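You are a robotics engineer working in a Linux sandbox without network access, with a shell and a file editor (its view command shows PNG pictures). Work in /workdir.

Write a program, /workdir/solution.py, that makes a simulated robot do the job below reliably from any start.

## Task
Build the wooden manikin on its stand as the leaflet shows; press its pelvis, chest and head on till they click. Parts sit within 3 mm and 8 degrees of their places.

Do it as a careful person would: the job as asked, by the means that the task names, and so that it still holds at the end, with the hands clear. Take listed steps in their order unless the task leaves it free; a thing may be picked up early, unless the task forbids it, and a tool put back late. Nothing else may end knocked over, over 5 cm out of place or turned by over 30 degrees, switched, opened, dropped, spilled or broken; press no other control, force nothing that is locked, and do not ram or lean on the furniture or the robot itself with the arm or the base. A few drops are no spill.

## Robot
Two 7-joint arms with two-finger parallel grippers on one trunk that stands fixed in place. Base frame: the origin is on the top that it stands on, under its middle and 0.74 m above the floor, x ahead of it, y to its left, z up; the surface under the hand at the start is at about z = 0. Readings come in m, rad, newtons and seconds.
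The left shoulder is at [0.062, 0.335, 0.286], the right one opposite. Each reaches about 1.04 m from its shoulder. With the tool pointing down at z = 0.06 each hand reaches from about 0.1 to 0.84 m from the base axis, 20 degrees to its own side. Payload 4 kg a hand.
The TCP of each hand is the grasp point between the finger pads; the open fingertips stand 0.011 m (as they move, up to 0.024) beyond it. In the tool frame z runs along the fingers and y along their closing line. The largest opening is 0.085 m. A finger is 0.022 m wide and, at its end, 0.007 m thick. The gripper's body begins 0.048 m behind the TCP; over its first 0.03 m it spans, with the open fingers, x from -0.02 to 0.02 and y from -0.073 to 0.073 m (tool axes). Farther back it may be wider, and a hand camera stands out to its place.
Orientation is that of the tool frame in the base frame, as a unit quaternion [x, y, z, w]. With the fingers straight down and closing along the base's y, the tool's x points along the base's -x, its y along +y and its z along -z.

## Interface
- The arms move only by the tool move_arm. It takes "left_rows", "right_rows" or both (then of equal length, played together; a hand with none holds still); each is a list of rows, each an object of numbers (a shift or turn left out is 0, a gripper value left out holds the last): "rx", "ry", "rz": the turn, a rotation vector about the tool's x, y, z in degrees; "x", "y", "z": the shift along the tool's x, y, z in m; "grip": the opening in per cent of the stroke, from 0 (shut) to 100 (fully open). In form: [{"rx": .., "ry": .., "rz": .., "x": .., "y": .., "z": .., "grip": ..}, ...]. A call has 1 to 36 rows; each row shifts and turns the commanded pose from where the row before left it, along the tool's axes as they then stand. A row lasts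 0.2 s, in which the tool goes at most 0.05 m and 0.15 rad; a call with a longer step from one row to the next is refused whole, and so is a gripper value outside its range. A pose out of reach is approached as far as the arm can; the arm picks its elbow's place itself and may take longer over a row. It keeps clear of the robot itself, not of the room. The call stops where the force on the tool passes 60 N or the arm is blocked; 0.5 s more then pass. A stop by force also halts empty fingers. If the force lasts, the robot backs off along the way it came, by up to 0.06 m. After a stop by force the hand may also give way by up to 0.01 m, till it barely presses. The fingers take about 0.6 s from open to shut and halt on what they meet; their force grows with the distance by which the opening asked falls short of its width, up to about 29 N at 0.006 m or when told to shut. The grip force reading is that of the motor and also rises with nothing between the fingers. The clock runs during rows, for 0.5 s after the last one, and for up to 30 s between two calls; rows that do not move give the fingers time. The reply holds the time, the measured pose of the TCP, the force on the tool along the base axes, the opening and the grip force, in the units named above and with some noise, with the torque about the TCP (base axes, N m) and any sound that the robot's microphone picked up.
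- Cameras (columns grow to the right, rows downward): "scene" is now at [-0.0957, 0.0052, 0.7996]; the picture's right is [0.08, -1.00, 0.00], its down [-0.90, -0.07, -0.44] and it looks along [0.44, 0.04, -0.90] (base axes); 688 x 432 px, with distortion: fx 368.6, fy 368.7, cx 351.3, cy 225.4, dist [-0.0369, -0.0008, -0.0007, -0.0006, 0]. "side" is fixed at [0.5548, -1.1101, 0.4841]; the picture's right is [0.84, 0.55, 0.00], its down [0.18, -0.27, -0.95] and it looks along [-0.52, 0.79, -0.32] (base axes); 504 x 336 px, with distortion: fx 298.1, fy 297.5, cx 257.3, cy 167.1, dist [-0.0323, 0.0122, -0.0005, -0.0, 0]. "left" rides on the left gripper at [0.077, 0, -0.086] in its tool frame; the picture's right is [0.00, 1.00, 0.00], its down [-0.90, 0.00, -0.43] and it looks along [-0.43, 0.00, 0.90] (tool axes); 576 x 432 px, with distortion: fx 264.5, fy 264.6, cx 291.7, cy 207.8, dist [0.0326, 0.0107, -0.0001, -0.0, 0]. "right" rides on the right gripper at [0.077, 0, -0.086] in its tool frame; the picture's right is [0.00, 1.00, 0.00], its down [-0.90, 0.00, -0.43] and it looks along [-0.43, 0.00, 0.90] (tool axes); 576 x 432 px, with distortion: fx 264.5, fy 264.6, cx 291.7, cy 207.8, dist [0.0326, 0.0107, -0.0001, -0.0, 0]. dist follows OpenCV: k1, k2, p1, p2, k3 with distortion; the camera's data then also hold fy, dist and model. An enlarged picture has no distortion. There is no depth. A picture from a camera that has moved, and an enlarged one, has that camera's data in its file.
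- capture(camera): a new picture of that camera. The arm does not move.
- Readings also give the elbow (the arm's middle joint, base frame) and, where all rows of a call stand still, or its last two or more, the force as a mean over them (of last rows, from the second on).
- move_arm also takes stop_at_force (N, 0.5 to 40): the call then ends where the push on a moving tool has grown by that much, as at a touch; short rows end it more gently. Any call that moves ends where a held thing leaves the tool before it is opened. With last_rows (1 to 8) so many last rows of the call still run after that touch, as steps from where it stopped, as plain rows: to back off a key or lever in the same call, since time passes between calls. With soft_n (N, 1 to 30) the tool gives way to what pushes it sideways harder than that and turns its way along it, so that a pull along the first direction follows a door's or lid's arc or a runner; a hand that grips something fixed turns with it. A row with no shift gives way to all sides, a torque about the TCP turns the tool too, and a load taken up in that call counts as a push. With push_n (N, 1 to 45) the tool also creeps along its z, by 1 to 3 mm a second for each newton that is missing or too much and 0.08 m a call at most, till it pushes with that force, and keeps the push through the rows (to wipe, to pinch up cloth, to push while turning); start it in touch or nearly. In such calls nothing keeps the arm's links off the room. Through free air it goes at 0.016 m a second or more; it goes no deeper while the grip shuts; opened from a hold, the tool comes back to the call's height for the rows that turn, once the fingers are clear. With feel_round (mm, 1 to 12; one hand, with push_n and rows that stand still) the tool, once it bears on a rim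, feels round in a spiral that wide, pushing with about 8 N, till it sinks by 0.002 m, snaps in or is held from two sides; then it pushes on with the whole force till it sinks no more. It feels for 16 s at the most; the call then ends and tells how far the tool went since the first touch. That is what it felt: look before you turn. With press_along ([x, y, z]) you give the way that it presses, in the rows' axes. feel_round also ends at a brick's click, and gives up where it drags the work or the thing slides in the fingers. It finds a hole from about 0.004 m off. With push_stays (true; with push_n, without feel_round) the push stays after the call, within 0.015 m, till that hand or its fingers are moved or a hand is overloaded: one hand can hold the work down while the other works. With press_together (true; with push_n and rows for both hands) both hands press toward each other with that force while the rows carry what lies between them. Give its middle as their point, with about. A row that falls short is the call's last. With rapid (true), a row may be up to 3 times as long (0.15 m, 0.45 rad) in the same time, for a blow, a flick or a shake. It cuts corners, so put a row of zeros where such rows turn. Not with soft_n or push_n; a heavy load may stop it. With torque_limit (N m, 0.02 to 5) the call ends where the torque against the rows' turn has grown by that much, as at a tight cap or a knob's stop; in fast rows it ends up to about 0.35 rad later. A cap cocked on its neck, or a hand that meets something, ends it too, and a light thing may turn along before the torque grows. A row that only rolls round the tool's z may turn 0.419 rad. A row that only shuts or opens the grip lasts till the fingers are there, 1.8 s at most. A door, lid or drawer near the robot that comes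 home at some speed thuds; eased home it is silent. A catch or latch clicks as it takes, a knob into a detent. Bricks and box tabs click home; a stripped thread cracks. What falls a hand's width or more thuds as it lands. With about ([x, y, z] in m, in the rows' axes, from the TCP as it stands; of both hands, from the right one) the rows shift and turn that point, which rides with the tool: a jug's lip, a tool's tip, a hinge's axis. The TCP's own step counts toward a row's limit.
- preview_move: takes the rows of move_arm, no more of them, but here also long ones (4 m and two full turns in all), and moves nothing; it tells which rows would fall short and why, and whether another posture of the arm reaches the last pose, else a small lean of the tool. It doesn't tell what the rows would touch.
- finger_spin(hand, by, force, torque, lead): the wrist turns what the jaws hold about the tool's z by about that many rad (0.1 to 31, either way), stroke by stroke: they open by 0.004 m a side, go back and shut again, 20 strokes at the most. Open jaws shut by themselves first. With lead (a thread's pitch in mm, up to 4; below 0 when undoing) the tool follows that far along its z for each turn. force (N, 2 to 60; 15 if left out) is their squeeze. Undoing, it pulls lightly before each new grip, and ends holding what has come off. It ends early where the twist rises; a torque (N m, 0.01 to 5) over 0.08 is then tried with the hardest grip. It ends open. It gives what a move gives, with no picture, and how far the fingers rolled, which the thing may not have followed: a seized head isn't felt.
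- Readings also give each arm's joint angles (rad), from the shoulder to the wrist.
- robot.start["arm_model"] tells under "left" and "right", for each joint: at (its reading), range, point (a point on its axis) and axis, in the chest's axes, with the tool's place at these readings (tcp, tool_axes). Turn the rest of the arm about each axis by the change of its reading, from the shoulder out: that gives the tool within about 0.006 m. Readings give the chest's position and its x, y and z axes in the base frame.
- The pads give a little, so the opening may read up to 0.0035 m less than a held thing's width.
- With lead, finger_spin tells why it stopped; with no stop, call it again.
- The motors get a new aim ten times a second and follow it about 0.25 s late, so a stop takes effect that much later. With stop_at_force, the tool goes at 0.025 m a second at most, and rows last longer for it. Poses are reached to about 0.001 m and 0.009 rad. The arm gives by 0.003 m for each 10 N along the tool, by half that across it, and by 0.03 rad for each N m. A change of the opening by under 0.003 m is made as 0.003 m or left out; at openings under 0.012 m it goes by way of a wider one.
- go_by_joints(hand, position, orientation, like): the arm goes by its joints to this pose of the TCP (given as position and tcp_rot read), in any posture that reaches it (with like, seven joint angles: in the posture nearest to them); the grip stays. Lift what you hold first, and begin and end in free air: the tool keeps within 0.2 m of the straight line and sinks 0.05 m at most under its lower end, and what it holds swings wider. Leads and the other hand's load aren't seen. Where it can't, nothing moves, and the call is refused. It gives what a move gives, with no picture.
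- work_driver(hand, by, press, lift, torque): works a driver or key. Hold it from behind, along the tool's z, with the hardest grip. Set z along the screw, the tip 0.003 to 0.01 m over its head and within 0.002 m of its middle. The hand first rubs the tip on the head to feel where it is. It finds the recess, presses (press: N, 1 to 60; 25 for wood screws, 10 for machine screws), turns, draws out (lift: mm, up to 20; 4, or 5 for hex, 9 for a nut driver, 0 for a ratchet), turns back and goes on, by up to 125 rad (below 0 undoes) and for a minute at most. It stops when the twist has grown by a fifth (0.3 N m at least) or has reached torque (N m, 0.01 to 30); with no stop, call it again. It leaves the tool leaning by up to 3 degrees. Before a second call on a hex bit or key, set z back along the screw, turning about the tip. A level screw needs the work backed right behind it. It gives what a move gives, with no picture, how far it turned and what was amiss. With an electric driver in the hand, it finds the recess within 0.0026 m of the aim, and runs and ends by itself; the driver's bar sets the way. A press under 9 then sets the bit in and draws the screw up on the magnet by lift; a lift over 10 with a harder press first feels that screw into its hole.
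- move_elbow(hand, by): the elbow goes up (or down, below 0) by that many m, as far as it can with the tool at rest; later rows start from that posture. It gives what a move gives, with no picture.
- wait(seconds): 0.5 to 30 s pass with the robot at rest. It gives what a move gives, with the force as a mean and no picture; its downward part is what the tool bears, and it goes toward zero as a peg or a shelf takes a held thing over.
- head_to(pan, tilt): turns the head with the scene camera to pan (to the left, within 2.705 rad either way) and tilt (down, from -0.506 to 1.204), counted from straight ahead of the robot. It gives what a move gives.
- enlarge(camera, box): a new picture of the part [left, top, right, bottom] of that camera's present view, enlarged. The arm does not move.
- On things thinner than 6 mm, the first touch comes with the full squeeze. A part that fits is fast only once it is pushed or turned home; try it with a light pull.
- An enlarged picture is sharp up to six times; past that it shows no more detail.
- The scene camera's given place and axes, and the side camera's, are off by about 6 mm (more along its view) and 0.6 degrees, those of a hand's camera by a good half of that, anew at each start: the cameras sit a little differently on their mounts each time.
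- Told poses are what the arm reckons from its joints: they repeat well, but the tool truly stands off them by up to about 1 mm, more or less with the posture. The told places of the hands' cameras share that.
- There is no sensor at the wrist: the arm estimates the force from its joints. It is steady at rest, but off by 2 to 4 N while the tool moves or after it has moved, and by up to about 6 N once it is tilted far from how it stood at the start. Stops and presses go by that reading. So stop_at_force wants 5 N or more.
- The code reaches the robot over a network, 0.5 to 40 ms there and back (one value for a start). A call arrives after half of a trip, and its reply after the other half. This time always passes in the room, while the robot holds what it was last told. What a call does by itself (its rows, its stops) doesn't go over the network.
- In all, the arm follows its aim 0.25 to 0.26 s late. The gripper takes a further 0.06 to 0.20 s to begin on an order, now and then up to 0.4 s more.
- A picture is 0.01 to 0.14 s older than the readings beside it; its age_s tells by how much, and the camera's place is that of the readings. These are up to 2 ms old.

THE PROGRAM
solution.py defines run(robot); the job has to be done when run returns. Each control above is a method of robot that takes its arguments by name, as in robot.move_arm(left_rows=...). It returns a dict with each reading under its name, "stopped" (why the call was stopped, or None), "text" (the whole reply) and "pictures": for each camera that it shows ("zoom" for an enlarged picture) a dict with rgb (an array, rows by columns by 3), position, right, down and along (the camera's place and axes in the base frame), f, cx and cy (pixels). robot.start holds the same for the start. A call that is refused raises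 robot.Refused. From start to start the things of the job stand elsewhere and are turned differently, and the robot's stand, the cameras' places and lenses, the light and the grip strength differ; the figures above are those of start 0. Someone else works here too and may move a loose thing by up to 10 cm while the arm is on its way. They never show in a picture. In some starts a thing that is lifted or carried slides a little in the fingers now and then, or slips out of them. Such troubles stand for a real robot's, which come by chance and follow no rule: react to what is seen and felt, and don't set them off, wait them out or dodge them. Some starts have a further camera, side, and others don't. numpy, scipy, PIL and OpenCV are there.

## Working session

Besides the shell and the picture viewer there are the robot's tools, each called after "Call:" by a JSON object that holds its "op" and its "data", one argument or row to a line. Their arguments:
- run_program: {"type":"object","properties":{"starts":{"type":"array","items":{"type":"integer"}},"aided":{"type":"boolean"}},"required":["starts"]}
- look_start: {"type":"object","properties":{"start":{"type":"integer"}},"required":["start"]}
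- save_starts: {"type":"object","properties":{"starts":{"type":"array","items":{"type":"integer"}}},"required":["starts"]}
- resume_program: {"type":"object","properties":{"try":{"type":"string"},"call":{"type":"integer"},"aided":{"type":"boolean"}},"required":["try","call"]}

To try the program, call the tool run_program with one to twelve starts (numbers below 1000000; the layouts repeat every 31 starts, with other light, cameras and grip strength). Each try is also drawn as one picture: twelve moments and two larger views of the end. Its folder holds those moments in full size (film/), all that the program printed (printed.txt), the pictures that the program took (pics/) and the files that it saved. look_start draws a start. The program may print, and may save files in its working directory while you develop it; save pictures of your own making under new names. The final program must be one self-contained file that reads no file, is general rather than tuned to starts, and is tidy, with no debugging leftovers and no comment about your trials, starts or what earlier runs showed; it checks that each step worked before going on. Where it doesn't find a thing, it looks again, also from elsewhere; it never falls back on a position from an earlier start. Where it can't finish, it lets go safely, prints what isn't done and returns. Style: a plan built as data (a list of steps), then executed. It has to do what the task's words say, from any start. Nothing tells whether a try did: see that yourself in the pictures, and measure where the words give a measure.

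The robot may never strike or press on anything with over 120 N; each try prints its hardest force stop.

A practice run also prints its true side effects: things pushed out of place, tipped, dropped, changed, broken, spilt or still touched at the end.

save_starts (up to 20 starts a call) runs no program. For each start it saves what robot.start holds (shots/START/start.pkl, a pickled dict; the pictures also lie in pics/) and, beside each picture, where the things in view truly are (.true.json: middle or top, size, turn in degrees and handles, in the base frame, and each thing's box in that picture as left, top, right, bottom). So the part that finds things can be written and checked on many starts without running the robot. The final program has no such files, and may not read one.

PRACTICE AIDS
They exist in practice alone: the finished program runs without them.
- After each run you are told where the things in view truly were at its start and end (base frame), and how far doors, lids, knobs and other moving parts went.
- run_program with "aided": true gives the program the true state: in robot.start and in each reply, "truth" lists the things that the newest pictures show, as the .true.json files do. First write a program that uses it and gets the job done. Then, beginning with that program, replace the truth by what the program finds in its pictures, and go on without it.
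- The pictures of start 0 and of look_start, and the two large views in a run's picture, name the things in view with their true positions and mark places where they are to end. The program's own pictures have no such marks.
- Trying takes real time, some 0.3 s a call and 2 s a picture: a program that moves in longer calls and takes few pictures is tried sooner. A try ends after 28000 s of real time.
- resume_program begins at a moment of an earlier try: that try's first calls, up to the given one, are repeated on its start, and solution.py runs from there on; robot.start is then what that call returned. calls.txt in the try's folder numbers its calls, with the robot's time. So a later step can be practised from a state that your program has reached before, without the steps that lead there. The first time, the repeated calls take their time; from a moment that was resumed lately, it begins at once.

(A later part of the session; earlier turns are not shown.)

Call:
{"op": "run_program", "data": {
  "starts": [2,3,4,5,6,7]
}}

```text
start 2: the program ran to its end; ended at 1835 s after 1158 calls; force stops 0; side effects: none; picture: runs/015_start2/film.png
truly, at the start (base frame, m): manikin foot middle [0.09, 0.259, 0.016], turned 91.0 degrees; manikin shin middle [0.123, 0.095, 0.014], turned -81.0 degrees; manikin thigh middle [0.115, 0.063, 0.036], turned -9.0 degrees; manikin foot middle [0.336, -0.095, 0.007], turned -81.0 degrees; manikin shin middle [0.396, -0.034, 0.036], turned 34.0 degrees; manikin thigh middle [0.114, -0.242, 0.036], turned -38.0 degrees; manikin waist middle [0.129, 0.215, 0.009], turned 137.0 degrees; manikin upper arm middle [0.142, 0.308, 0.014], turned 106.0 degrees; manikin forearm middle [0.236, -0.244, 0.052],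 turned -88.0 degrees; manikin upper arm middle [0.192, -0.337, 0.021], turned 93.0 degrees; manikin forearm middle [0.238, -0.314, 0.052], turned -88.0 degrees; manikin pelvis middle [0.199, 0.257, 0.027], turned -37.0 degrees; manikin chest middle [0.38, -0.305, 0.017], turned -10.0 degrees; manikin head middle [0.39, 0.138, 0.014], turned 74.0 degrees; manikin leaflet middle [0.542, 0.011, 0.133], turned -88.0 degrees; ball and cone sketch middle [0.36, -0.68, 0.053], turned -90.0 degrees
truly, at the end (base frame, m): manikin foot middle [0.19, 0.008, 0.026], turned -90.0 degrees; manikin shin middle [0.2, 0.007, 0.067], turned -87.0 degrees; manikin thigh middle [0.199, 0.008, 0.128], turned 93.0 degrees; manikin foot middle [0.191, -0.027, 0.026], turned -90.0 degrees; manikin shin middle [0.2, -0.027, 0.067], turned 78.0 degrees; manikin thigh middle [0.2, -0.027, 0.128], turned -124.0 degrees; manikin waist middle [0.2, -0.01, 0.198], turned -93.0 degrees; manikin upper arm middle [0.2, 0.055, 0.245], turned 90.0 degrees; manikin forearm middle [0.201, 0.086, 0.281], turned -86.0 degrees; manikin upper arm middle [0.2, -0.075, 0.245], turned -90.0 degrees; manikin forearm middle [0.2, -0.106, 0.281], turned -89.0 degrees; manikin pelvis middle [0.2, -0.01, 0.188], turned -90.0 degrees; manikin chest middle [0.2, -0.01, 0.243], turned -90.0 degrees; manikin head middle [0.2, -0.01, 0.289], turned -47.0 degrees; acrylic pane middle [0.28, -0.68, 0.053], turned -90.0 degrees; window mount middle [0.32, -0.68, 0.053], turned -90.0 degrees

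start 3: the program ran to its end; ended at 1788 s after 1176 calls; force stops 0; side effects: none; picture: runs/015_start3/film.png
truly, at the start (base frame, m): manikin foot middle [0.361, 0.556, 0.016], turned -101.0 degrees; manikin shin middle [0.396, 0.814, 0.036], turned -78.0 degrees; manikin thigh middle [0.425, 0.38, 0.036], turned 95.0 degrees; manikin foot middle [0.428, 0.647, 0.016], turned -143.0 degrees; manikin shin middle [0.437, 0.316, 0.036], turned -104.0 degrees; manikin thigh middle [0.227, 0.298, 0.05], turned 167.0 degrees; manikin waist middle [0.163, 0.587, 0.009], turned 111.0 degrees; manikin upper arm middle [0.311, 0.718, 0.022], turned 78.0 degrees; manikin forearm middle [0.265, 0.296, 0.052], turned -84.0 degrees; manikin upper arm middle [0.408, 0.481, 0.008], turned 148.0 degrees; manikin forearm middle [0.272, 0.226, 0.052], turned -84.0 degrees; manikin pelvis middle [0.147, 0.664, 0.013], turned 2.0 degrees; manikin chest middle [0.339, 0.223, 0.031], turned -105.0 degrees; manikin head middle [0.159, 0.784, 0.014], turned 131.0 degrees; manikin leaflet middle [0.61, 0.588, 0.133], turned -94.0 degrees; window mount middle [0.37, -0.13, 0.053], turned -90.0 degrees
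truly, at the end (base frame, m): manikin foot middle [0.241, 0.523, 0.026], turned -90.0 degrees; manikin shin middle [0.25, 0.557, 0.067], turned 142.0 degrees; manikin thigh middle [0.25, 0.523, 0.128], turned 115.0 degrees; manikin foot middle [0.241, 0.557, 0.026], turned -90.0 degrees; manikin shin middle [0.25, 0.523, 0.067], turned -33.0 degrees; manikin thigh middle [0.25, 0.556, 0.128], turned -117.0 degrees; manikin waist middle [0.25, 0.541, 0.198], turned 26.0 degrees; manikin upper arm middle [0.25, 0.605, 0.245], turned 90.0 degrees; manikin forearm middle [0.25, 0.636, 0.281], turned 89.0 degrees; manikin upper arm middle [0.25, 0.475, 0.245], turned -90.0 degrees; manikin forearm middle [0.249, 0.444, 0.281], turned -91.0 degrees; manikin pelvis middle [0.25, 0.54, 0.188], turned -90.0 degrees; manikin chest middle [0.25, 0.54, 0.243], turned -90.0 degrees; manikin head middle [0.25, 0.54, 0.289], turned 15.0 degrees; peg board middle [0.29, 0.734, 0.021], turned -92.0 degrees; manikin stand middle [0.25, 0.54, 0.086], turned -90.0 degrees

start 4: the program ran to its end; ended at 2737 s after 1367 calls; force stops 0; side effects: none; picture: runs/015_start4/film.png
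truly, at the start (base frame, m): manikin foot middle [0.16, 0.02, 0.016], turned -153.0 degrees; manikin shin middle [0.127, -0.038, 0.036], turned -107.0 degrees; manikin thigh middle [0.234, 0.293, 0.05], turned -178.0 degrees; manikin foot middle [0.246, -0.206, 0.016], turned 113.0 degrees; manikin shin middle [0.413, -0.024, 0.036], turned 36.0 degrees; manikin thigh middle [0.406, 0.263, 0.036], turned 113.0 degrees; manikin waist middle [0.293, 0.376, 0.023], turned 55.0 degrees; manikin upper arm middle [0.132, 0.17, 0.008], turned -154.0 degrees; manikin forearm middle [0.281, -0.053, 0.052], turned -90.0 degrees; manikin upper arm middle [0.203, -0.115, 0.022], turned -105.0 degrees; manikin forearm middle [0.281, -0.123, 0.052], turned -90.0 degrees; manikin pelvis middle [0.142, 0.453, 0.013], turned 137.0 degrees; manikin chest middle [0.433, 0.166, 0.017], turned -59.0 degrees; manikin head middle [0.389, 0.369, 0.014], turned -61.0 degrees; manikin leaflet middle [0.577, 0.177, 0.133], turned -85.0 degrees; peg board middle [0.283, -0.05, 0.021], turned -90.0 degrees
truly, at the end (base frame, m): manikin foot middle [0.24, 0.156, 0.026], turned -89.0 degrees; manikin shin middle [0.25, 0.156, 0.067], turned -92.0 degrees; manikin thigh middle [0.25, 0.156, 0.128], turned 149.0 degrees; manikin foot middle [0.241, 0.122, 0.026], turned -90.0 degrees; manikin shin middle [0.25, 0.122, 0.067], turned 60.0 degrees; manikin thigh middle [0.251, 0.122, 0.128], turned 91.0 degrees; manikin waist middle [0.25, 0.139, 0.198], turned 16.0 degrees; manikin upper arm middle [0.283, -0.236, 0.008], turned -80.0 degrees; manikin forearm middle [0.281, -0.053, 0.052], turned -90.0 degrees; manikin upper arm middle [0.251, 0.074, 0.246], turned -90.0 degrees; manikin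 forearm middle [0.281, -0.123, 0.052], turned -90.0 degrees; manikin pelvis middle [0.25, 0.139, 0.188], turned -89.0 degrees; manikin chest middle [0.25, 0.139, 0.243], turned -89.0 degrees; manikin head middle [0.25, 0.139, 0.289], turned -177.0 degrees; frame side middle [0.297, -0.71, 0.051], turned 0.0 degrees; frame side middle [0.297, -0.775, 0.051], turned 0.0 degrees

start 5: the program ran to its end; ended at 3100 s after 1554 calls; force stops 0; side effects: none; picture: runs/015_start5/film.png
truly, at the start (base frame, m): manikin foot middle [0.262, 0.169, 0.03], turned -170.0 degrees; manikin shin middle [0.433, 0.252, 0.036], turned 48.0 degrees; manikin thigh middle [0.244, 0.238, 0.05], turned 63.0 degrees; manikin foot middle [0.381, -0.125, 0.03], turned 161.0 degrees; manikin shin middle [0.136, -0.246, 0.036], turned -78.0 degrees; manikin thigh middle [0.232, -0.202, 0.05], turned -158.0 degrees; manikin waist middle [0.129, 0.212, 0.009], turned -28.0 degrees; manikin upper arm middle [0.163, 0.289, 0.008], turned -98.0 degrees; manikin forearm middle [0.309, -0.15, 0.052], turned -78.0 degrees; manikin upper arm middle [0.395, -0.187, 0.021], turned -148.0 degrees; manikin forearm middle [0.323, -0.219, 0.052], turned -78.0 degrees; manikin pelvis middle [0.217, 0.389, 0.013], turned -100.0 degrees; manikin chest middle [0.122, -0.115, 0.017], turned -125.0 degrees; manikin head middle [0.392, 0.135, 0.014], turned 161.0 degrees; manikin leaflet middle [0.591, -0.018, 0.133], turned -97.0 degrees; peg board middle [0.311, -0.147, 0.021], turned -78.0 degrees
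truly, at the end (base frame, m): manikin foot middle [0.241, 0.057, 0.026], turned -89.0 degrees; manikin shin middle [0.25, 0.023, 0.067], turned 44.0 degrees; manikin thigh middle [0.25, 0.057, 0.128], turned 167.0 degrees; manikin foot middle [0.241, 0.023, 0.026], turned -90.0 degrees; manikin shin middle [0.25, 0.057, 0.067], turned -44.0 degrees; manikin thigh middle [0.25, 0.023, 0.128], turned 114.0 degrees; manikin waist middle [0.25, 0.04, 0.198], turned 157.0 degrees; manikin upper arm middle [0.25, -0.025, 0.245], turned -90.0 degrees; manikin forearm middle [0.249, -0.056, 0.281], turned -90.0 degrees; manikin upper arm middle [0.25, 0.105, 0.245], turned 90.0 degrees; manikin forearm middle [0.25, 0.135, 0.281], turned -91.0 degrees; manikin pelvis middle [0.25, 0.04, 0.188], turned -90.0 degrees; manikin chest middle [0.25, 0.04, 0.243], turned -90.0 degrees; manikin head middle [0.25, 0.04, 0.289], turned -99.0 degrees; acrylic pane middle [0.33, -0.63, 0.053], turned -90.0 degrees; frame base middle [0.235, -0.65, 0.073], turned -90.0 degrees

start 6: the program ran to its end; ended at 4033 s after 1970 calls; force stops 0; side effects: none; picture: runs/015_start6/film.png
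truly, at the start (base frame, m): manikin foot middle [0.314, 0.274, 0.03], turned -18.0 degrees; manikin shin middle [0.436, 0.332, 0.036], turned -156.0 degrees; manikin thigh middle [0.283, 0.394, 0.05], turned 150.0 degrees; manikin foot middle [0.416, -0.139, 0.016], turned 22.0 degrees; manikin shin middle [0.163, 0.307, 0.036], turned -77.0 degrees; manikin thigh middle [0.168, 0.033, 0.036], turned -114.0 degrees; manikin waist middle [0.414, 0.277, 0.009], turned 14.0 degrees; manikin upper arm middle [0.137, 0.091, 0.008], turned 153.0 degrees; manikin forearm middle [0.281, -0.053, 0.052], turned -90.0 degrees; manikin upper arm middle [0.401, 0.16, 0.008], turned 160.0 degrees; manikin forearm middle [0.281, -0.123, 0.052], turned -90.0 degrees; manikin pelvis middle [0.355, 0.482, 0.013], turned 174.0 degrees; manikin chest middle [0.403, -0.039, 0.017], turned -2.0 degrees; manikin head middle [0.244, 0.33, 0.028], turned 17.0 degrees; peg board middle [0.286, 0.346, 0.021], turned -91.0 degrees; peg board middle [0.283, -0.05, 0.021], turned -90.0 degrees
truly, at the end (base frame, m): manikin foot middle [0.24, 0.123, 0.026], turned -91.0 degrees; manikin shin middle [0.249, 0.157, 0.067], turned 65.0 degrees; manikin thigh middle [0.25, 0.123, 0.128], turned -108.0 degrees; manikin foot middle [0.24, 0.157, 0.026], turned -91.0 degrees; manikin shin middle [0.249, 0.123, 0.067], turned -145.0 degrees; manikin thigh middle [0.249, 0.157, 0.128], turned -135.0 degrees; manikin waist middle [0.249, 0.14, 0.198], turned 21.0 degrees; manikin upper arm middle [0.25, 0.205, 0.245], turned 89.0 degrees; manikin forearm middle [0.251, 0.235, 0.281], turned -94.0 degrees; manikin upper arm middle [0.249, 0.075, 0.245], turned -90.0 degrees; manikin forearm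 middle [0.249, 0.044, 0.281], turned 126.0 degrees; manikin pelvis middle [0.25, 0.14, 0.188], turned -90.0 degrees; manikin chest middle [0.25, 0.14, 0.243], turned -91.0 degrees; manikin head middle [0.25, 0.14, 0.289], turned 0.0 degrees; frame side middle [0.297, -0.71, 0.051], turned 0.0 degrees; frame side middle [0.297, -0.775, 0.051], turned 0.0 degrees

start 7: the program ran to its end; ended at 3888 s after 2027 calls; force stops 0; side effects: none; picture: runs/015_start7/film.png
truly, at the start (base frame, m): manikin foot middle [0.33, 0.227, 0.03], turned -9.0 degrees; manikin shin middle [0.395, 0.176, 0.036], turned 68.0 degrees; manikin thigh middle [0.149, 0.214, 0.036], turned -124.0 degrees; manikin foot middle [0.316, -0.072, 0.03], turned -148.0 degrees; manikin shin middle [0.284, -0.275, 0.036], turned -172.0 degrees; manikin thigh middle [0.165, -0.069, 0.036], turned 11.0 degrees; manikin waist middle [0.388, 0.233, 0.015], turned -177.0 degrees; manikin upper arm middle [0.168, 0.347, 0.008], turned 94.0 degrees; manikin forearm middle [0.292, -0.166, 0.052], turned -89.0 degrees; manikin upper arm middle [0.23, -0.256, 0.021], turned -107.0 degrees; manikin forearm middle [0.293, -0.236, 0.052], turned -89.0 degrees; manikin pelvis middle [0.113, 0.034, 0.013], turned -40.0 degrees; manikin chest middle [0.425, 0.02, 0.017], turned 94.0 degrees; manikin head middle [0.292, 0.395, 0.014], turned 103.0 degrees; manikin leaflet middle [0.58, 0.117, 0.133], turned -90.0 degrees; peg board middle [0.294, -0.163, 0.021], turned -89.0 degrees
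truly, at the end (base frame, m): manikin foot middle [0.241, 0.057, 0.026], turned -90.0 degrees; manikin shin middle [0.25, 0.022, 0.067], turned 86.0 degrees; manikin thigh middle [0.25, 0.057, 0.128], turned -24.0 degrees; manikin foot middle [0.241, 0.023, 0.026], turned -90.0 degrees; manikin shin middle [0.25, 0.057, 0.067], turned -53.0 degrees; manikin thigh middle [0.25, 0.023, 0.128], turned 23.0 degrees; manikin waist middle [0.25, 0.041, 0.198], turned -126.0 degrees; manikin upper arm middle [0.25, 0.105, 0.245], turned 90.0 degrees; manikin forearm middle [0.25, 0.136, 0.281], turned -88.0 degrees; manikin upper arm middle [0.25, -0.025, 0.245], turned -90.0 degrees; manikin forearm middle [0.249, -0.056, 0.281], turned -89.0 degrees; manikin pelvis middle [0.25, 0.04, 0.188], turned -90.0 degrees; manikin chest middle [0.25, 0.04, 0.243], turned -90.0 degrees; manikin head middle [0.25, 0.04, 0.289], turned 134.0 degrees; acrylic pane middle [0.33, -0.63, 0.053], turned -90.0 degrees; frame base middle [0.235, -0.65, 0.073], turned -90.0 degrees
```

```bash
cd /workdir; for s in 2 3 4 5 6 7; do echo "== $s"; grep "PRINT\|SLID\|REFUSED\|ODD\|found\|CRASH\|thud" runs/015_start$s/log.txt | cut -c1-230; done
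```

```text
== 2
    0 c1       ODD ["left joints allow a turn about the tool's z of: [0.698, -5.934]"]
    1 c2       ODD ["right joints allow a turn about the tool's z of: [1.047, -6.109]"]
   89 c74   found 14 of 14 views 16 []
   96 c76        ODD ["right joints allow a turn about the tool's z of: [4.538, -1.396]"]
  100 c82        ODD ["right joints allow a turn about the tool's z of: [1.047, -6.109]"]
  101 c84        ODD ["right joints allow a turn about the tool's z of: [1.047, -6.109]"]
  101 c85        ODD ["right joints allow a turn about the tool's z of: [1.047, -6.109]"]
  101 c86        ODD ["right joints allow a turn about the tool's z of: [1.047, -6.109]"]
  102 c87        ODD ["right joints allow a turn about the tool's z of: [1.047, -6.109]"]
  102 c88        ODD ["right joints allow a turn about the tool's z of: [1.047, -6.109]"]
  106 c92         ODD ["right joints allow a turn about the tool's z of: [3.316, -5.061]"]
  107 c94         ODD ["right joints allow a turn about the tool's z of: [3.316, -5.061]"]
  107 c95        ODD ["right joints allow a turn about the tool's z of: [3.316, -5.061]"]
  107 c96         ODD ["right joints allow a turn about the tool's z of: [3.316, -5.061]"]
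  108 c97        ODD ["right joints allow a turn about the tool's z of: [3.316, -5.061]"]
  108 c99        ODD ["right joints allow a turn about the tool's z of: [3.316, -5.236]"]
  111 c103       ODD ["left joints allow a turn about the tool's z of: [1.396, -4.538]"]
  115 c108       ODD ["left joints allow a turn about the tool's z of: [6.283, -1.571]"]
  115 c110       ODD ["left joints allow a turn about the tool's z of: [6.283, -1.571]"]
  115 c111       ODD ["left joints allow a turn about the tool's z of: [6.283, -1.571]"]
  116 c112       ODD ["left joints allow a turn about the tool's z of: [6.283, -1.571]"]
  116 c113       ODD ["left joints allow a turn about the tool's z of: [6.283, -1.571]"]
  117 c114       ODD ["left joints allow a turn about the tool's z of: [6.283, -1.222]"]
  121 c118        ODD ["left joints allow a turn about the tool's z of: [3.316, -2.443]"]
  121 c120        ODD ["left joints allow a turn about the tool's z of: [3.316, -2.094]"]
  129 c131         ODD ["left joints allow a turn about the tool's z of: [3.142, -2.094]"]
  130 c133         ODD ["left joints allow a turn about the tool's z of: [3.142, -2.094]"]
  130 c135         ODD ["left joints allow a turn about the tool's z of: [3.142, -2.094]"]
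  131 c137         ODD ["left joints allow a turn about the tool's z of: [3.142, -2.094]"]
  131 c139         ODD ["left joints allow a turn about the tool's z of: [3.142, -2.094]"]
  132 c141         ODD ["left joints allow a turn about the tool's z of: [3.142, -2.094]"]
  133 c143         ODD ["left joints allow a turn about the tool's z of: [3.142, -2.094]"]
  134 c146        ODD ["left joints allow a turn about the tool's z of: [3.142, -2.094]"]
  135 c150        ODD ["left joints allow a turn about the tool's z of: [3.142, -2.094]"]
  137 c154        ODD ["left joints allow a turn about the tool's z of: [3.142, -2.094]"]
  137 c155       ODD ['left hand out of reach, approached as far as the arm can: row 4 (row 4: the arm would meet the other arm; short by 0.004 m and 0.0 rad)', "left joints allow a turn about the tool's z of: [0.0, -2.094]"]
  137 c156       ODD ['left hand out of reach, approached as far as the arm can: row 1 (row 1: the arm would meet the other arm; short by 0.007 m and 0.0 rad)', "left joints allow a turn about the tool's z of: [0.0, -2.094]"]
  140 c162       ODD ["left joints allow a turn about the tool's z of: [3.316, -2.443]"]
  143 c166       ODD ["right joints allow a turn about the tool's z of: [4.538, -1.396]"]
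  147 c172       ODD ["right joints allow a turn about the tool's z of: [6.283, -0.873]"]
  148 c174       ODD ["right joints allow a turn about the tool's z of: [6.283, -0.873]"]
  148 c175       ODD ["right joints allow a turn about the tool's z of: [6.283, -0.698]"]
  148 c176       ODD ["right joints allow a turn about the tool's z of: [6.283, -0.698]"]
  149 c177       ODD ["right joints allow a turn about the tool's z of: [6.283, -0.873]"]
  150 c178       ODD ["right joints allow a turn about the tool's z of: [4.887, -2.443]"]
  153 c182        ODD ["right joints allow a turn about the tool's z of: [2.443, -3.491]"]
  154 c184        ODD ["right joints allow a turn about the tool's z of: [2.443, -3.491]"]
  162 c194         ODD ["right joints allow a turn about the tool's z of: [2.443, -3.491]"]
  163 c196         ODD ["right joints allow a turn about the tool's z of: [2.443, -3.491]"]
  164 c198         ODD ["right joints allow a turn about the tool's z of: [2.443, -3.491]"]
  164 c200         ODD ["right joints allow a turn about the tool's z of: [2.443, -3.491]"]
  165 c202         ODD ["right joints allow a turn about the tool's z of: [2.443, -3.491]"]
  166 c205        ODD ["right joints allow a turn about the tool's z of: [2.443, -3.491]"]
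  167 c209        ODD ["right joints allow a turn about the tool's z of: [2.443, -3.491]"]
  169 c213        ODD ["right joints allow a turn about the tool's z of: [2.443, -3.491]"]
  169 c214       ODD ["right joints allow a turn about the tool's z of: [2.443, -3.491]"]
  172 c219       ODD ["right joints allow a turn about the tool's z of: [2.618, -3.491]"]
  175 c223       ODD ["left joints allow a turn about the tool's z of: [1.396, -4.538]"]
  178 c229       ODD ["left joints allow a turn about the tool's z of: [2.618, -4.712]"]
  179 c231       ODD ["left joints allow a turn about the tool's z of: [2.793, -4.712]"]
  179 c232       ODD ["left joints allow a turn about the tool's z of: [2.793, -4.712]"]
  179 c233       ODD ["left joints allow a turn about the tool's z of: [2.793, -4.712]"]
  180 c234       ODD ["left joints allow a turn about the tool's z of: [2.793, -4.712]"]
  180 c235       ODD ["left joints allow a turn about the tool's z of: [2.618, -4.887]"]
  182 c238        ODD ["left joints allow a turn about the tool's z of: [3.665, -3.665]"]
  183 c240        ODD ["left joints allow a turn about the tool's z of: [3.84, -3.84]"]
  197 c252         ODD ["left joints allow a turn about the tool's z of: [4.014, -3.84]"]
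  198 c254         ODD ["left joints allow a turn about the tool's z of: [4.014, -3.84]"]
  198 c256         ODD ["left joints allow a turn about the tool's z of: [4.014, -3.84]"]
  199 c259        ODD ["left joints allow a turn about the tool's z of: [4.014, -3.84]"]
  201 c263        ODD ["left joints allow a turn about the tool's z of: [4.014, -3.84]"]
  202 c267        ODD ["left joints allow a turn about the tool's z of: [4.014, -3.84]"]
  203 c268       ODD ["left joints allow a turn about the tool's z of: [3.84, -3.84]"]
  205 c274       ODD ["left joints allow a turn about the tool's z of: [3.84, -3.84]"]
  216 c278       ODD ["right joints allow a turn about the tool's z of: [4.538, -1.396]"]
  219 c284       ODD ["right joints allow a turn about the tool's z of: [6.109, -1.92]"]
  220 c286       ODD ["right joints allow a turn about the tool's z of: [6.109, -1.92]"]
  220 c287       ODD ["right joints allow a turn about the tool's z of: [6.109, -1.92]"]
  220 c288       ODD ["right joints allow a turn about the tool's z of: [6.109, -1.92]"]
  221 c289       ODD ["right joints allow a turn about the tool's z of: [6.109, -1.92]"]
  222 c290       ODD ["right joints allow a turn about the tool's z of: [5.934, -2.094]"]
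  226 c295        ODD ["right joints allow a turn about the tool's z of: [3.665, -2.618]"]
  227 c297        ODD ["right joints allow a turn about the tool's z of: [5.061, -2.443]"]
  227 c298       ODD ["right joints allow a turn about the tool's z of: [4.887, -2.443]"]
  228 c299        ODD ["right joints allow a turn about the tool's z of: [4.887, -2.443]"]
  228 c300       ODD ["right joints allow a turn about the tool's z of: [4.538, -2.618]"]
  229 c302       ODD ["right joints allow a turn about the tool's z of: [3.84, -2.443]"]
  229 c303  PRINT Trouble at 'put on the right shin': the shin did not stay as it was set down.
  271 c346   found 11 of 11 views 16 []
  273 c347       ODD ["left joints allow a turn about the tool's z of: [6.283, -1.571]"]
  277 c351       ODD ["left joints allow a turn about the tool's z of: [1.571, -6.283]"]
  278 c353       ODD ["left joints allow a turn about the tool's z of: [1.571, -6.283]"]
  278 c354       ODD ["left joints allow a turn about the tool's z of: [1.571, -6.283]"]
  279 c355       ODD ["left joints allow a turn about the tool's z of: [1.571, -6.283]"]
  279 c356       ODD ["left joints allow a turn about the tool's z of: [1.745, -6.283]"]
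  280 c357       ODD ["left joints allow a turn about the tool's z of: [1.745, -6.283]"]
  281 c359       > REFUSED go_by_joints go_by_joints was refused: it found no way there; nothing moved {'hand': '', 'position': array([0.25, 0.05, 0.15]), 'orientation': array([ 0.84,  0.35, -0.4 ,  0.16]), 'like': array([ 0.3 ,  
  281 c360        ODD ["left joints allow a turn about the tool's z of: [1.745, -6.283]"]
  285 c363        ODD ["left joints allow a turn about the tool's z of: [5.76, -2.967]"]
  286 c365        ODD ["left joints allow a turn about the tool's z of: [5.585, -2.967]"]
  291 c371         ODD ["left joints allow a turn about the tool's z of: [5.585, -2.967]"]
  292 c374        ODD ["left joints allow a turn about the tool's z of: [5.585, -2.967]"]
  294 c378        ODD ["left joints allow a turn about the tool's z of: [5.585, -2.967]"]
  295 c382        ODD ["left joints allow a turn about the tool's z of: [5.585, -2.967]"]
  295 c383       ODD ["left joints allow a turn about the tool's z of: [5.585, -2.967]"]
  298 c388       ODD ["left joints allow a turn about the tool's z of: [5.76, -2.967]"]
  299 c389       ODD ["left joints allow a turn about the tool's z of: [5.76, -2.967]"]
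  301 c394       ODD ["left joints allow a turn about the tool's z of: [2.269, -1.92]"]
  301 c396       ODD ["left joints allow a turn about the tool's z of: [2.094, -1.92]"]
  302 c397       ODD ["left joints allow a turn about the tool's z of: [2.094, -2.094]"]
  302 c398       ODD ["left joints allow a turn about the tool's z of: [2.094, -2.094]"]
  302 c399       ODD ["left joints allow a turn about the tool's z of: [2.094, -1.92]"]
  303 c400       ODD ["left joints allow a turn about the tool's z of: [1.92, -1.92]"]
  306 c403        ODD ["left joints allow a turn about the tool's z of: [4.014, -3.665]"]
  307 c405        ODD ["left joints allow a turn about the tool's z of: [4.189, -3.665]"]
  312 c413         ODD ["left joints allow a turn about the tool's z of: [4.189, -3.665]"]
  313 c415         ODD ["left joints allow a turn about the tool's z of: [4.189, -3.665]"]
  314 c418        ODD ["left joints allow a turn about the tool's z of: [4.189, -3.665]"]
  315 c422        ODD ["left joints allow a turn about the tool's z of: [4.189, -3.665]"]
  317 c426        ODD ["left joints allow a turn about the tool's z of: [4.189, -3.665]"]
  317 c427       ODD ["left joints allow a turn about the tool's z of: [4.189, -3.665]"]
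  319 c432       ODD ["left joints allow a turn about the tool's z of: [4.014, -3.665]"]
  320 c434       ODD ["left joints allow a turn about the tool's z of: [4.014, -3.665]"]
  323 c439       ODD ["left joints allow a turn about the tool's z of: [2.269, -5.061]"]
  323 c441       ODD ["left joints allow a turn about the tool's z of: [2.269, -4.538]"]
  324 c442       ODD ["left joints allow a turn about the tool's z of: [2.269, -4.363]"]
  324 c443       ODD ["left joints allow a turn about the tool's z of: [2.269, -4.363]"]
  324 c444       ODD ["left joints allow a turn about the tool's z of: [2.269, -4.538]"]
  325 c445       ODD ["left joints allow a turn about the tool's z of: [2.269, -6.283]"]
  328 c448        ODD ["left joints allow a turn about the tool's z of: [1.92, -4.189]"]
  329 c450        ODD ["left joints allow a turn about the tool's z of: [3.665, -4.887]"]
  338 c461         ODD ["left joints allow a turn about the tool's z of: [3.665, -5.061]"]
  339 c463         ODD ["left joints allow a turn about the tool's z of: [3.665, -5.061]"]
  340 c466        ODD ["left joints allow a turn about the tool's z of: [3.665, -5.061]"]
  342 c470        ODD ["left joints allow a turn about the tool's z of: [3.491, -5.061]"]
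  343 c474        ODD ["left joints allow a turn about the tool's z of: [3.491, -5.061]"]
  343 c475       ODD ["left joints allow a turn about the tool's z of: [1.92, -4.363]"]
  347 c481       ODD ["left joints allow a turn about the tool's z of: [1.92, -4.189]"]
  349 c484       ODD ["right joints allow a turn about the tool's z of: [4.538, -1.396]"]
  353 c490       ODD ["right joints allow a turn about the tool's z of: [4.538, -1.222]"]
  354 c492       ODD ["right joints allow a turn about the tool's z of: [4.712, -1.222]"]
  354 c493       ODD ["right joints allow a turn about the tool's z of: [5.061, -1.222]"]
  355 c494       ODD ["right joints allow a turn about the tool's z of: [5.061, -1.222]"]
  355 c495       ODD ["right joints allow a turn about the tool's z of: [4.887, -1.396]"]
  356 c496       ODD ["right joints allow a turn about the tool's z of: [4.014, -1.92]"]
  360 c500        ODD ["right joints allow a turn about the tool's z of: [2.967, -5.061]"]
  361 c502        ODD ["right joints allow a turn about the tool's z of: [3.142, -5.236]"]
  371 c514         ODD ["right joints allow a turn about the tool's z of: [3.142, -5.236]"]
  372 c516         ODD ["right joints allow a turn about the tool's z of: [3.142, -5.236]"]
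  373 c518         ODD ["right joints allow a turn about the tool's z of: [3.142, -5.236]"]
  374 c520         ODD ["right joints allow a turn about the tool's z of: [3.142, -5.236]"]
  374 c522         ODD ["right joints allow a turn about the tool's z of: [3.142, -5.236]"]
  376 c525        ODD ["right joints allow a turn about the tool's z of: [3.142, -5.236]"]
  378 c529        ODD ["right joints allow a turn about the tool's z of: [3.142, -5.236]"]
  380 c533        ODD ["right joints allow a turn about the tool's z of: [3.142, -5.236]"]
  380 c534       ODD ["right joints allow a turn about the tool's z of: [2.967, -5.061]"]
  384 c540       ODD ["right joints allow a turn about the tool's z of: [2.967, -5.061]"]
  384 c541      ODD ["right joints allow a turn about the tool's z of: [2.967, -5.061]"]
  386 c544      ODD ["right joints allow a turn about the tool's z of: [2.443, -3.84]"]
  387 c545      ODD ["right joints allow a turn about the tool's z of: [2.443, -3.84]"]
  389 c546      ODD ["right joints allow a turn about the tool's z of: [2.443, -3.84]"]
  390 c547      ODD ["right joints allow a turn about the tool's z of: [2.443, -3.84]"]
  390 c548      ODD ["right joints allow a turn about the tool's z of: [2.443, -3.84]"]
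  391 c549       ODD ["right joints allow a turn about the tool's z of: [2.443, -3.84]"]
< truncated lines 167-1969 >
..."]
  460 c683      ODD ["left joints allow a turn about the tool's z of: [0.873, -5.236]"]
  460 c684      ODD ["left joints allow a turn about the tool's z of: [0.873, -5.236]"]
  461 c685      ODD ["left joints allow a turn about the tool's z of: [0.873, -5.236]"]
  461 c687       ODD ["left joints allow a turn about the tool's z of: [0.873, -5.236]"]
  464 c691       ODD ["left joints allow a turn about the tool's z of: [4.014, -4.887]"]
  464 c693       ODD ["left joints allow a turn about the tool's z of: [4.014, -4.887]"]
  465 c694       ODD ["left joints allow a turn about the tool's z of: [4.014, -4.887]"]
  465 c695       ODD ["left joints allow a turn about the tool's z of: [4.014, -4.887]"]
  466 c696       ODD ["left joints allow a turn about the tool's z of: [4.014, -4.887]"]
  466 c697       ODD ["left joints allow a turn about the tool's z of: [4.014, -5.061]"]
  469 c699       > go_by_joints left {'hand': 'left'} stopped (left hand): the held thing left the tool; the commanded pose is now the measured one ['heard: thud'] pos [330.1 180.6 241. ] F [0.4 0.4 1.6]
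  469 c699  PRINT Trouble at 'put on the head': the left arm was stopped on its way: stopped (left hand): the held thing left the tool; the commanded pose is now the measured one.
  500 c736   found 5 of 5 views 16 []
  505 c738       ODD ["right joints allow a turn about the tool's z of: [4.538, -1.396]"]
  509 c744       ODD ["right joints allow a turn about the tool's z of: [6.283, -1.222]"]
  510 c746       ODD ["right joints allow a turn about the tool's z of: [6.283, -1.222]"]
  510 c747       ODD ["right joints allow a turn about the tool's z of: [6.283, -1.222]"]
  510 c748       ODD ["right joints allow a turn about the tool's z of: [6.283, -1.222]"]
  511 c749       ODD ["right joints allow a turn about the tool's z of: [6.283, -1.222]"]
  512 c750       ODD ["right joints allow a turn about the tool's z of: [6.109, -1.047]"]
  515 c754        ODD ["right joints allow a turn about the tool's z of: [5.411, -1.047]"]
  515 c755     SLID head [-3.39  2.96  1.13] [ 1.7  50.25  1.33]
  516 c756        ODD ["right joints allow a turn about the tool's z of: [5.411, -1.047]"]
  517 c758        ODD ["right joints allow a turn about the tool's z of: [5.061, -1.222]"]
  517 c759     SLID head [ 1.95 -0.54  0.3 ] [ -1.42 -20.87  -0.55]
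  518 c760        ODD ["right joints allow a turn about the tool's z of: [5.061, -1.222]"]
  519 c762        ODD ["right joints allow a turn about the tool's z of: [4.712, -1.571]"]
  519 c764        ODD ["right joints allow a turn about the tool's z of: [4.712, -1.571]"]
  530 c774  PRINT Trouble at 'put on the head': the head and its peg cannot be seen well enough.
  536 c776       ODD ["right joints allow a turn about the tool's z of: [4.712, -1.571]"]
  536 c777       ODD ["right joints allow a turn about the tool's z of: [4.712, -1.571]"]
  544 c780          ODD ["right joints allow a turn about the tool's z of: [3.84, -3.491]"]
  545 c782          ODD ["right joints allow a turn about the tool's z of: [3.84, -3.491]"]
  545 c783         ODD ["right joints allow a turn about the tool's z of: [3.84, -3.491]"]
  545 c784          ODD ["right joints allow a turn about the tool's z of: [3.84, -3.491]"]
  546 c785         ODD ["right joints allow a turn about the tool's z of: [3.84, -3.665]"]
  547 c787         ODD ["right joints allow a turn about the tool's z of: [3.84, -3.491]"]
  547 c788  PRINT Trouble at 'put on the head': the head did not stay as it was set down.
  583 c824   found 5 of 5 views 16 []
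  584 c825       ODD ["left joints allow a turn about the tool's z of: [6.283, -1.745]"]
  587 c829       ODD ["left joints allow a turn about the tool's z of: [4.887, -3.665]"]
  588 c831       ODD ["left joints allow a turn about the tool's z of: [5.061, -3.84]"]
  588 c832       ODD ["left joints allow a turn about the tool's z of: [5.061, -3.84]"]
  588 c833       ODD ["left joints allow a turn about the tool's z of: [5.061, -3.84]"]
  589 c834       ODD ["left joints allow a turn about the tool's z of: [5.061, -3.84]"]
  589 c835       ODD ["left joints allow a turn about the tool's z of: [5.236, -3.665]"]
  593 c838        ODD ["left joints allow a turn about the tool's z of: [0.873, -5.585]"]
  594 c840        ODD ["left joints allow a turn about the tool's z of: [0.873, -5.411]"]
  600 c850         ODD ["left joints allow a turn about the tool's z of: [0.873, -5.411]"]
  601 c853        ODD ["left joints allow a turn about the tool's z of: [0.873, -5.76]"]
  603 c857        ODD ["left joints allow a turn about the tool's z of: [0.873, -5.76]"]
  604 c861        ODD ["left joints allow a turn about the tool's z of: [0.873, -5.76]"]
  605 c862       ODD ["left joints allow a turn about the tool's z of: [0.873, -5.76]"]
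  607 c867       ODD ["left joints allow a turn about the tool's z of: [0.873, -5.411]"]
  607 c868      ODD ["left joints allow a turn about the tool's z of: [0.873, -5.411]"]
  608 c871      ODD ["left joints allow a turn about the tool's z of: [0.873, -5.236]"]
  610 c872      ODD ["left joints allow a turn about the tool's z of: [0.873, -5.236]"]
  612 c873      ODD ["left joints allow a turn about the tool's z of: [0.873, -5.236]"]
  612 c874      ODD ["left joints allow a turn about the tool's z of: [0.873, -5.236]"]
  613 c875      ODD ["left joints allow a turn about the tool's z of: [0.873, -5.236]"]
  613 c876       ODD ["left joints allow a turn about the tool's z of: [0.873, -5.236]"]
  615 c880       ODD ["left joints allow a turn about the tool's z of: [2.967, -4.014]"]
  616 c882       ODD ["left joints allow a turn about the tool's z of: [2.967, -4.014]"]
  616 c883       ODD ["left joints allow a turn about the tool's z of: [2.967, -4.014]"]
  617 c884       ODD ["left joints allow a turn about the tool's z of: [2.967, -4.014]"]
  617 c885       ODD ["left joints allow a turn about the tool's z of: [2.967, -4.014]"]
  618 c886       ODD ["left joints allow a turn about the tool's z of: [2.967, -4.014]"]
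  619 c889        ODD ["left joints allow a turn about the tool's z of: [3.142, -4.014]"]
  621 c891        ODD ["left joints allow a turn about the tool's z of: [3.491, -4.363]"]
  641 c906         ODD ["left joints allow a turn about the tool's z of: [3.491, -4.363]"]
  641 c908         ODD ["left joints allow a turn about the tool's z of: [3.491, -4.363]"]
  642 c910         ODD ["left joints allow a turn about the tool's z of: [3.491, -4.363]"]
  643 c912         ODD ["left joints allow a turn about the tool's z of: [3.491, -4.363]"]
  643 c914         ODD ["left joints allow a turn about the tool's z of: [3.491, -4.363]"]
  644 c916         ODD ["left joints allow a turn about the tool's z of: [3.491, -4.363]"]
  644 c918         ODD ["left joints allow a turn about the tool's z of: [3.491, -4.363]"]
  645 c920         ODD ["left joints allow a turn about the tool's z of: [3.491, -4.363]"]
  646 c923        ODD ["left joints allow a turn about the tool's z of: [3.491, -4.363]"]
  648 c927        ODD ["left joints allow a turn about the tool's z of: [3.491, -4.363]"]
  650 c931        ODD ["left joints allow a turn about the tool's z of: [3.491, -4.363]"]
  650 c932       ODD ["left joints allow a turn about the tool's z of: [3.316, -4.189]"]
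  652 c937       ODD ["left joints allow a turn about the tool's z of: [3.316, -4.189]"]
  653 c938       ODD ["left joints allow a turn about the tool's z of: [3.316, -4.189]"]
  656 c943       ODD ["left joints allow a turn about the tool's z of: [2.269, -6.283]"]
  656 c945       ODD ["left joints allow a turn about the tool's z of: [2.269, -6.283]"]
  657 c946       ODD ["left joints allow a turn about the tool's z of: [2.269, -6.283]"]
  657 c947       ODD ["left joints allow a turn about the tool's z of: [2.269, -6.283]"]
  658 c948       ODD ["left joints allow a turn about the tool's z of: [2.269, -6.283]"]
  658 c949       ODD ["left joints allow a turn about the tool's z of: [2.793, -5.411]"]
  660 c952        ODD ["left joints allow a turn about the tool's z of: [0.698, -5.585]"]
  661 c954        ODD ["left joints allow a turn about the tool's z of: [0.698, -5.585]"]
  672 c968         ODD ["left joints allow a turn about the tool's z of: [0.698, -5.585]"]
  672 c970         ODD ["left joints allow a turn about the tool's z of: [0.698, -5.585]"]
  673 c972         ODD ["left joints allow a turn about the tool's z of: [0.698, -5.585]"]
  674 c974         ODD ["left joints allow a turn about the tool's z of: [0.698, -5.585]"]
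  674 c976         ODD ["left joints allow a turn about the tool's z of: [0.698, -5.585]"]
  675 c978         ODD ["left joints allow a turn about the tool's z of: [0.698, -5.585]"]
  676 c981        ODD ["left joints allow a turn about the tool's z of: [0.698, -5.585]"]
  677 c985        ODD ["left joints allow a turn about the tool's z of: [0.698, -5.585]"]
  679 c989        ODD ["left joints allow a turn about the tool's z of: [0.698, -5.585]"]
  679 c990       ODD ["left joints allow a turn about the tool's z of: [0.698, -5.585]"]
  682 c995       ODD ["left joints allow a turn about the tool's z of: [0.698, -5.585]"]
  682 c996       ODD ["left joints allow a turn about the tool's z of: [0.698, -5.585]"]
  685 c1001      ODD ["left joints allow a turn about the tool's z of: [2.443, -4.887]"]
  685 c1003      ODD ["left joints allow a turn about the tool's z of: [2.443, -4.887]"]
  686 c1004      ODD ["left joints allow a turn about the tool's z of: [2.443, -4.887]"]
  686 c1005      ODD ["left joints allow a turn about the tool's z of: [2.443, -4.887]"]
  686 c1006      ODD ["left joints allow a turn about the tool's z of: [2.443, -4.887]"]
  687 c1007      ODD ["left joints allow a turn about the tool's z of: [2.443, -4.887]"]
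  689 c1010       ODD ["left joints allow a turn about the tool's z of: [1.745, -4.712]"]
  690 c1012       ODD ["left joints allow a turn about the tool's z of: [1.745, -5.236]"]
  699 c1021        ODD ["left joints allow a turn about the tool's z of: [1.745, -5.236]"]
  700 c1024       ODD ["left joints allow a turn about the tool's z of: [1.745, -5.236]"]
  702 c1028       ODD ["left joints allow a turn about the tool's z of: [1.745, -5.236]"]
  703 c1032       ODD ["left joints allow a turn about the tool's z of: [1.745, -5.236]"]
  704 c1033      ODD ["left joints allow a turn about the tool's z of: [1.745, -4.712]"]
  707 c1038      ODD ["left joints allow a turn about the tool's z of: [1.745, -4.712]"]
  707 c1039      ODD ["left joints allow a turn about the tool's z of: [1.745, -4.712]"]
  709 c1044      ODD ["left joints allow a turn about the tool's z of: [2.793, -4.712]"]
  710 c1046      ODD ["left joints allow a turn about the tool's z of: [2.793, -4.712]"]
  710 c1047      ODD ["left joints allow a turn about the tool's z of: [2.967, -4.712]"]
  711 c1048      ODD ["left joints allow a turn about the tool's z of: [2.967, -4.712]"]
  711 c1049      ODD ["left joints allow a turn about the tool's z of: [2.793, -4.712]"]
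  712 c1050      ODD ["left joints allow a turn about the tool's z of: [2.793, -4.712]"]
  714 c1054       ODD ["left joints allow a turn about the tool's z of: [1.745, -4.538]"]
  716 c1056       ODD ["left joints allow a turn about the tool's z of: [1.745, -4.538]"]
  723 c1066        ODD ["left joints allow a turn about the tool's z of: [1.745, -4.538]"]
  724 c1068        ODD ["left joints allow a turn about the tool's z of: [1.745, -4.538]"]
  725 c1070        ODD ["left joints allow a turn about the tool's z of: [1.745, -4.538]"]
  726 c1072        ODD ["left joints allow a turn about the tool's z of: [1.745, -4.538]"]
  727 c1075       ODD ["left joints allow a turn about the tool's z of: [1.745, -4.363]"]
  729 c1079       ODD ["left joints allow a turn about the tool's z of: [1.745, -4.363]"]
  730 c1083       ODD ["left joints allow a turn about the tool's z of: [1.745, -4.363]"]
  731 c1084      ODD ["left joints allow a turn about the tool's z of: [1.745, -4.538]"]
  733 c1089      ODD ["left joints allow a turn about the tool's z of: [1.745, -4.538]"]
  740 c1096 PRINT Trouble at 'look the figure over': not in place: forearm.
  764 c1135  found 0 of 0 views 16 []
  770 c1141 PRINT Trouble at 'look the figure over': not in place: upper arm, forearm.
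  824 c1207  found 0 of 2 views 32 ['forearm', 'upper arm']
  824 c1207 PRINT Trouble at 'put on the left upper arm': no upper arm is to be seen.
  879 c1272  found 0 of 2 views 32 ['forearm', 'upper arm']
  879 c1272 PRINT Trouble at 'put on the left upper arm': no upper arm is to be seen.
  932 c1341  found 0 of 2 views 32 ['forearm', 'upper arm']
  932 c1341 PRINT Trouble at 'put on the left upper arm': no upper arm is to be seen.
  980 c1410  found 0 of 2 views 32 ['forearm', 'upper arm']
  980 c1410 PRINT Trouble at 'put on the left upper arm': no upper arm is to be seen.
 1031 c1476  found 0 of 2 views 32 ['forearm', 'upper arm']
 1031 c1476 PRINT Trouble at 'put on the left upper arm': no upper arm is to be seen.
 1085 c1544  found 0 of 1 views 32 ['forearm']
 1085 c1544 PRINT Trouble at 'put on the left forearm': no forearm is to be seen.
 1110 c1578  found 0 of 0 views 16 []
 1116 c1584 PRINT Trouble at 'look the figure over': not in place: forearm.
 1122 c1592 PRINT Trouble at 'put on the left forearm': not in place: upper arm.
 1127 c1600 PRINT Trouble at 'put on the left upper arm': not in place: chest, head, upper arm, forearm.
 1132 c1608 PRINT Trouble at 'put on the chest': not in place: waist.
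 1137 c1616 PRINT Trouble at 'put on the waist': not in place: pelvis.
 1188 c1689  found 0 of 8 views 32 ['forearm', 'waist', 'head', 'pelvis', 'chest', 'upper arm']
 1188 c1689 PRINT Trouble at 'put on the pelvis': no pelvis is to be seen.
 1240 c1755  found 0 of 8 views 32 ['forearm', 'waist', 'head', 'pelvis', 'chest', 'upper arm']
 1240 c1755 PRINT Trouble at 'put on the pelvis': no pelvis is to be seen.
 1293 c1819  found 0 of 8 views 32 ['forearm', 'waist', 'head', 'pelvis', 'chest', 'upper arm']
 1293 c1819 PRINT Trouble at 'put on the pelvis': no pelvis is to be seen.
 1342 c1884  found 0 of 8 views 32 ['forearm', 'waist', 'head', 'pelvis', 'chest', 'upper arm']
 1342 c1884 PRINT Trouble at 'put on the pelvis': no pelvis is to be seen.
 1396 c1955  found 0 of 8 views 32 ['forearm', 'waist', 'head', 'pelvis', 'chest', 'upper arm']
 1396 c1955 PRINT Trouble at 'put on the pelvis': no pelvis is to be seen.
 1447 c2025  found 0 of 8 views 32 ['forearm', 'waist', 'head', 'pelvis', 'chest', 'upper arm']
 1447 c2025 PRINT Trouble at 'put on the pelvis': no pelvis is to be seen.
 1451 c2027 PRINT Not done: put on the pelvis; press the pelvis till it clicks; put on the waist; put on the chest; press the chest till it clicks; put on the head; press the head till it clicks; put on the left upper arm; put on 
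```

```bash
cd /workdir; ls; ls dev tmp; wc -l dev/*.py; ls tries | tail -20
```

```text
dev
pics
runs
shots
solution.py
start0
tmp
dev:
__pycache__
a_base.py
b_shapes.py
build.py
c_vision.py
collect.py
d_survey.py
dbg.py
e_arm.py
f_room.py
full.py
g_plan.py
h_job.py
kin_tmp.py
shapefit.py
x0.py

tmp:
__pycache__
a.png
a.txt
b.png
b.txt
ba.py
ba2.py
c.png
f1.py
f2.py
f3.py
f4.py
f5.py
h1.py
h2.py
h3.py
h4.py
lg.sh
m.png
m2.png
mont.py
o.png
p1.py
p2.py
p3.py
room1.pkl
room10.pkl
room11.pkl
room12.pkl
room13.pkl
room14.pkl
room2.pkl
room3.pkl
room4.pkl
room5.pkl
room6.pkl
room7.pkl
room8.pkl
room9.pkl
show.py
show2.py
stand0.pkl
sv.py
t1.py
t2.py
v1.py
w1.py
    99 dev/a_base.py
   184 dev/b_shapes.py
    20 dev/build.py
   282 dev/c_vision.py
    90 dev/collect.py
   154 dev/d_survey.py
   100 dev/dbg.py
   407 dev/e_arm.py
   201 dev/f_room.py
  2057 dev/full.py
   241 dev/g_plan.py
   496 dev/h_job.py
    61 dev/kin_tmp.py
   102 dev/shapefit.py
    24 dev/x0.py
  4518 totalls: cannot access 'tries': No such file or directory
```

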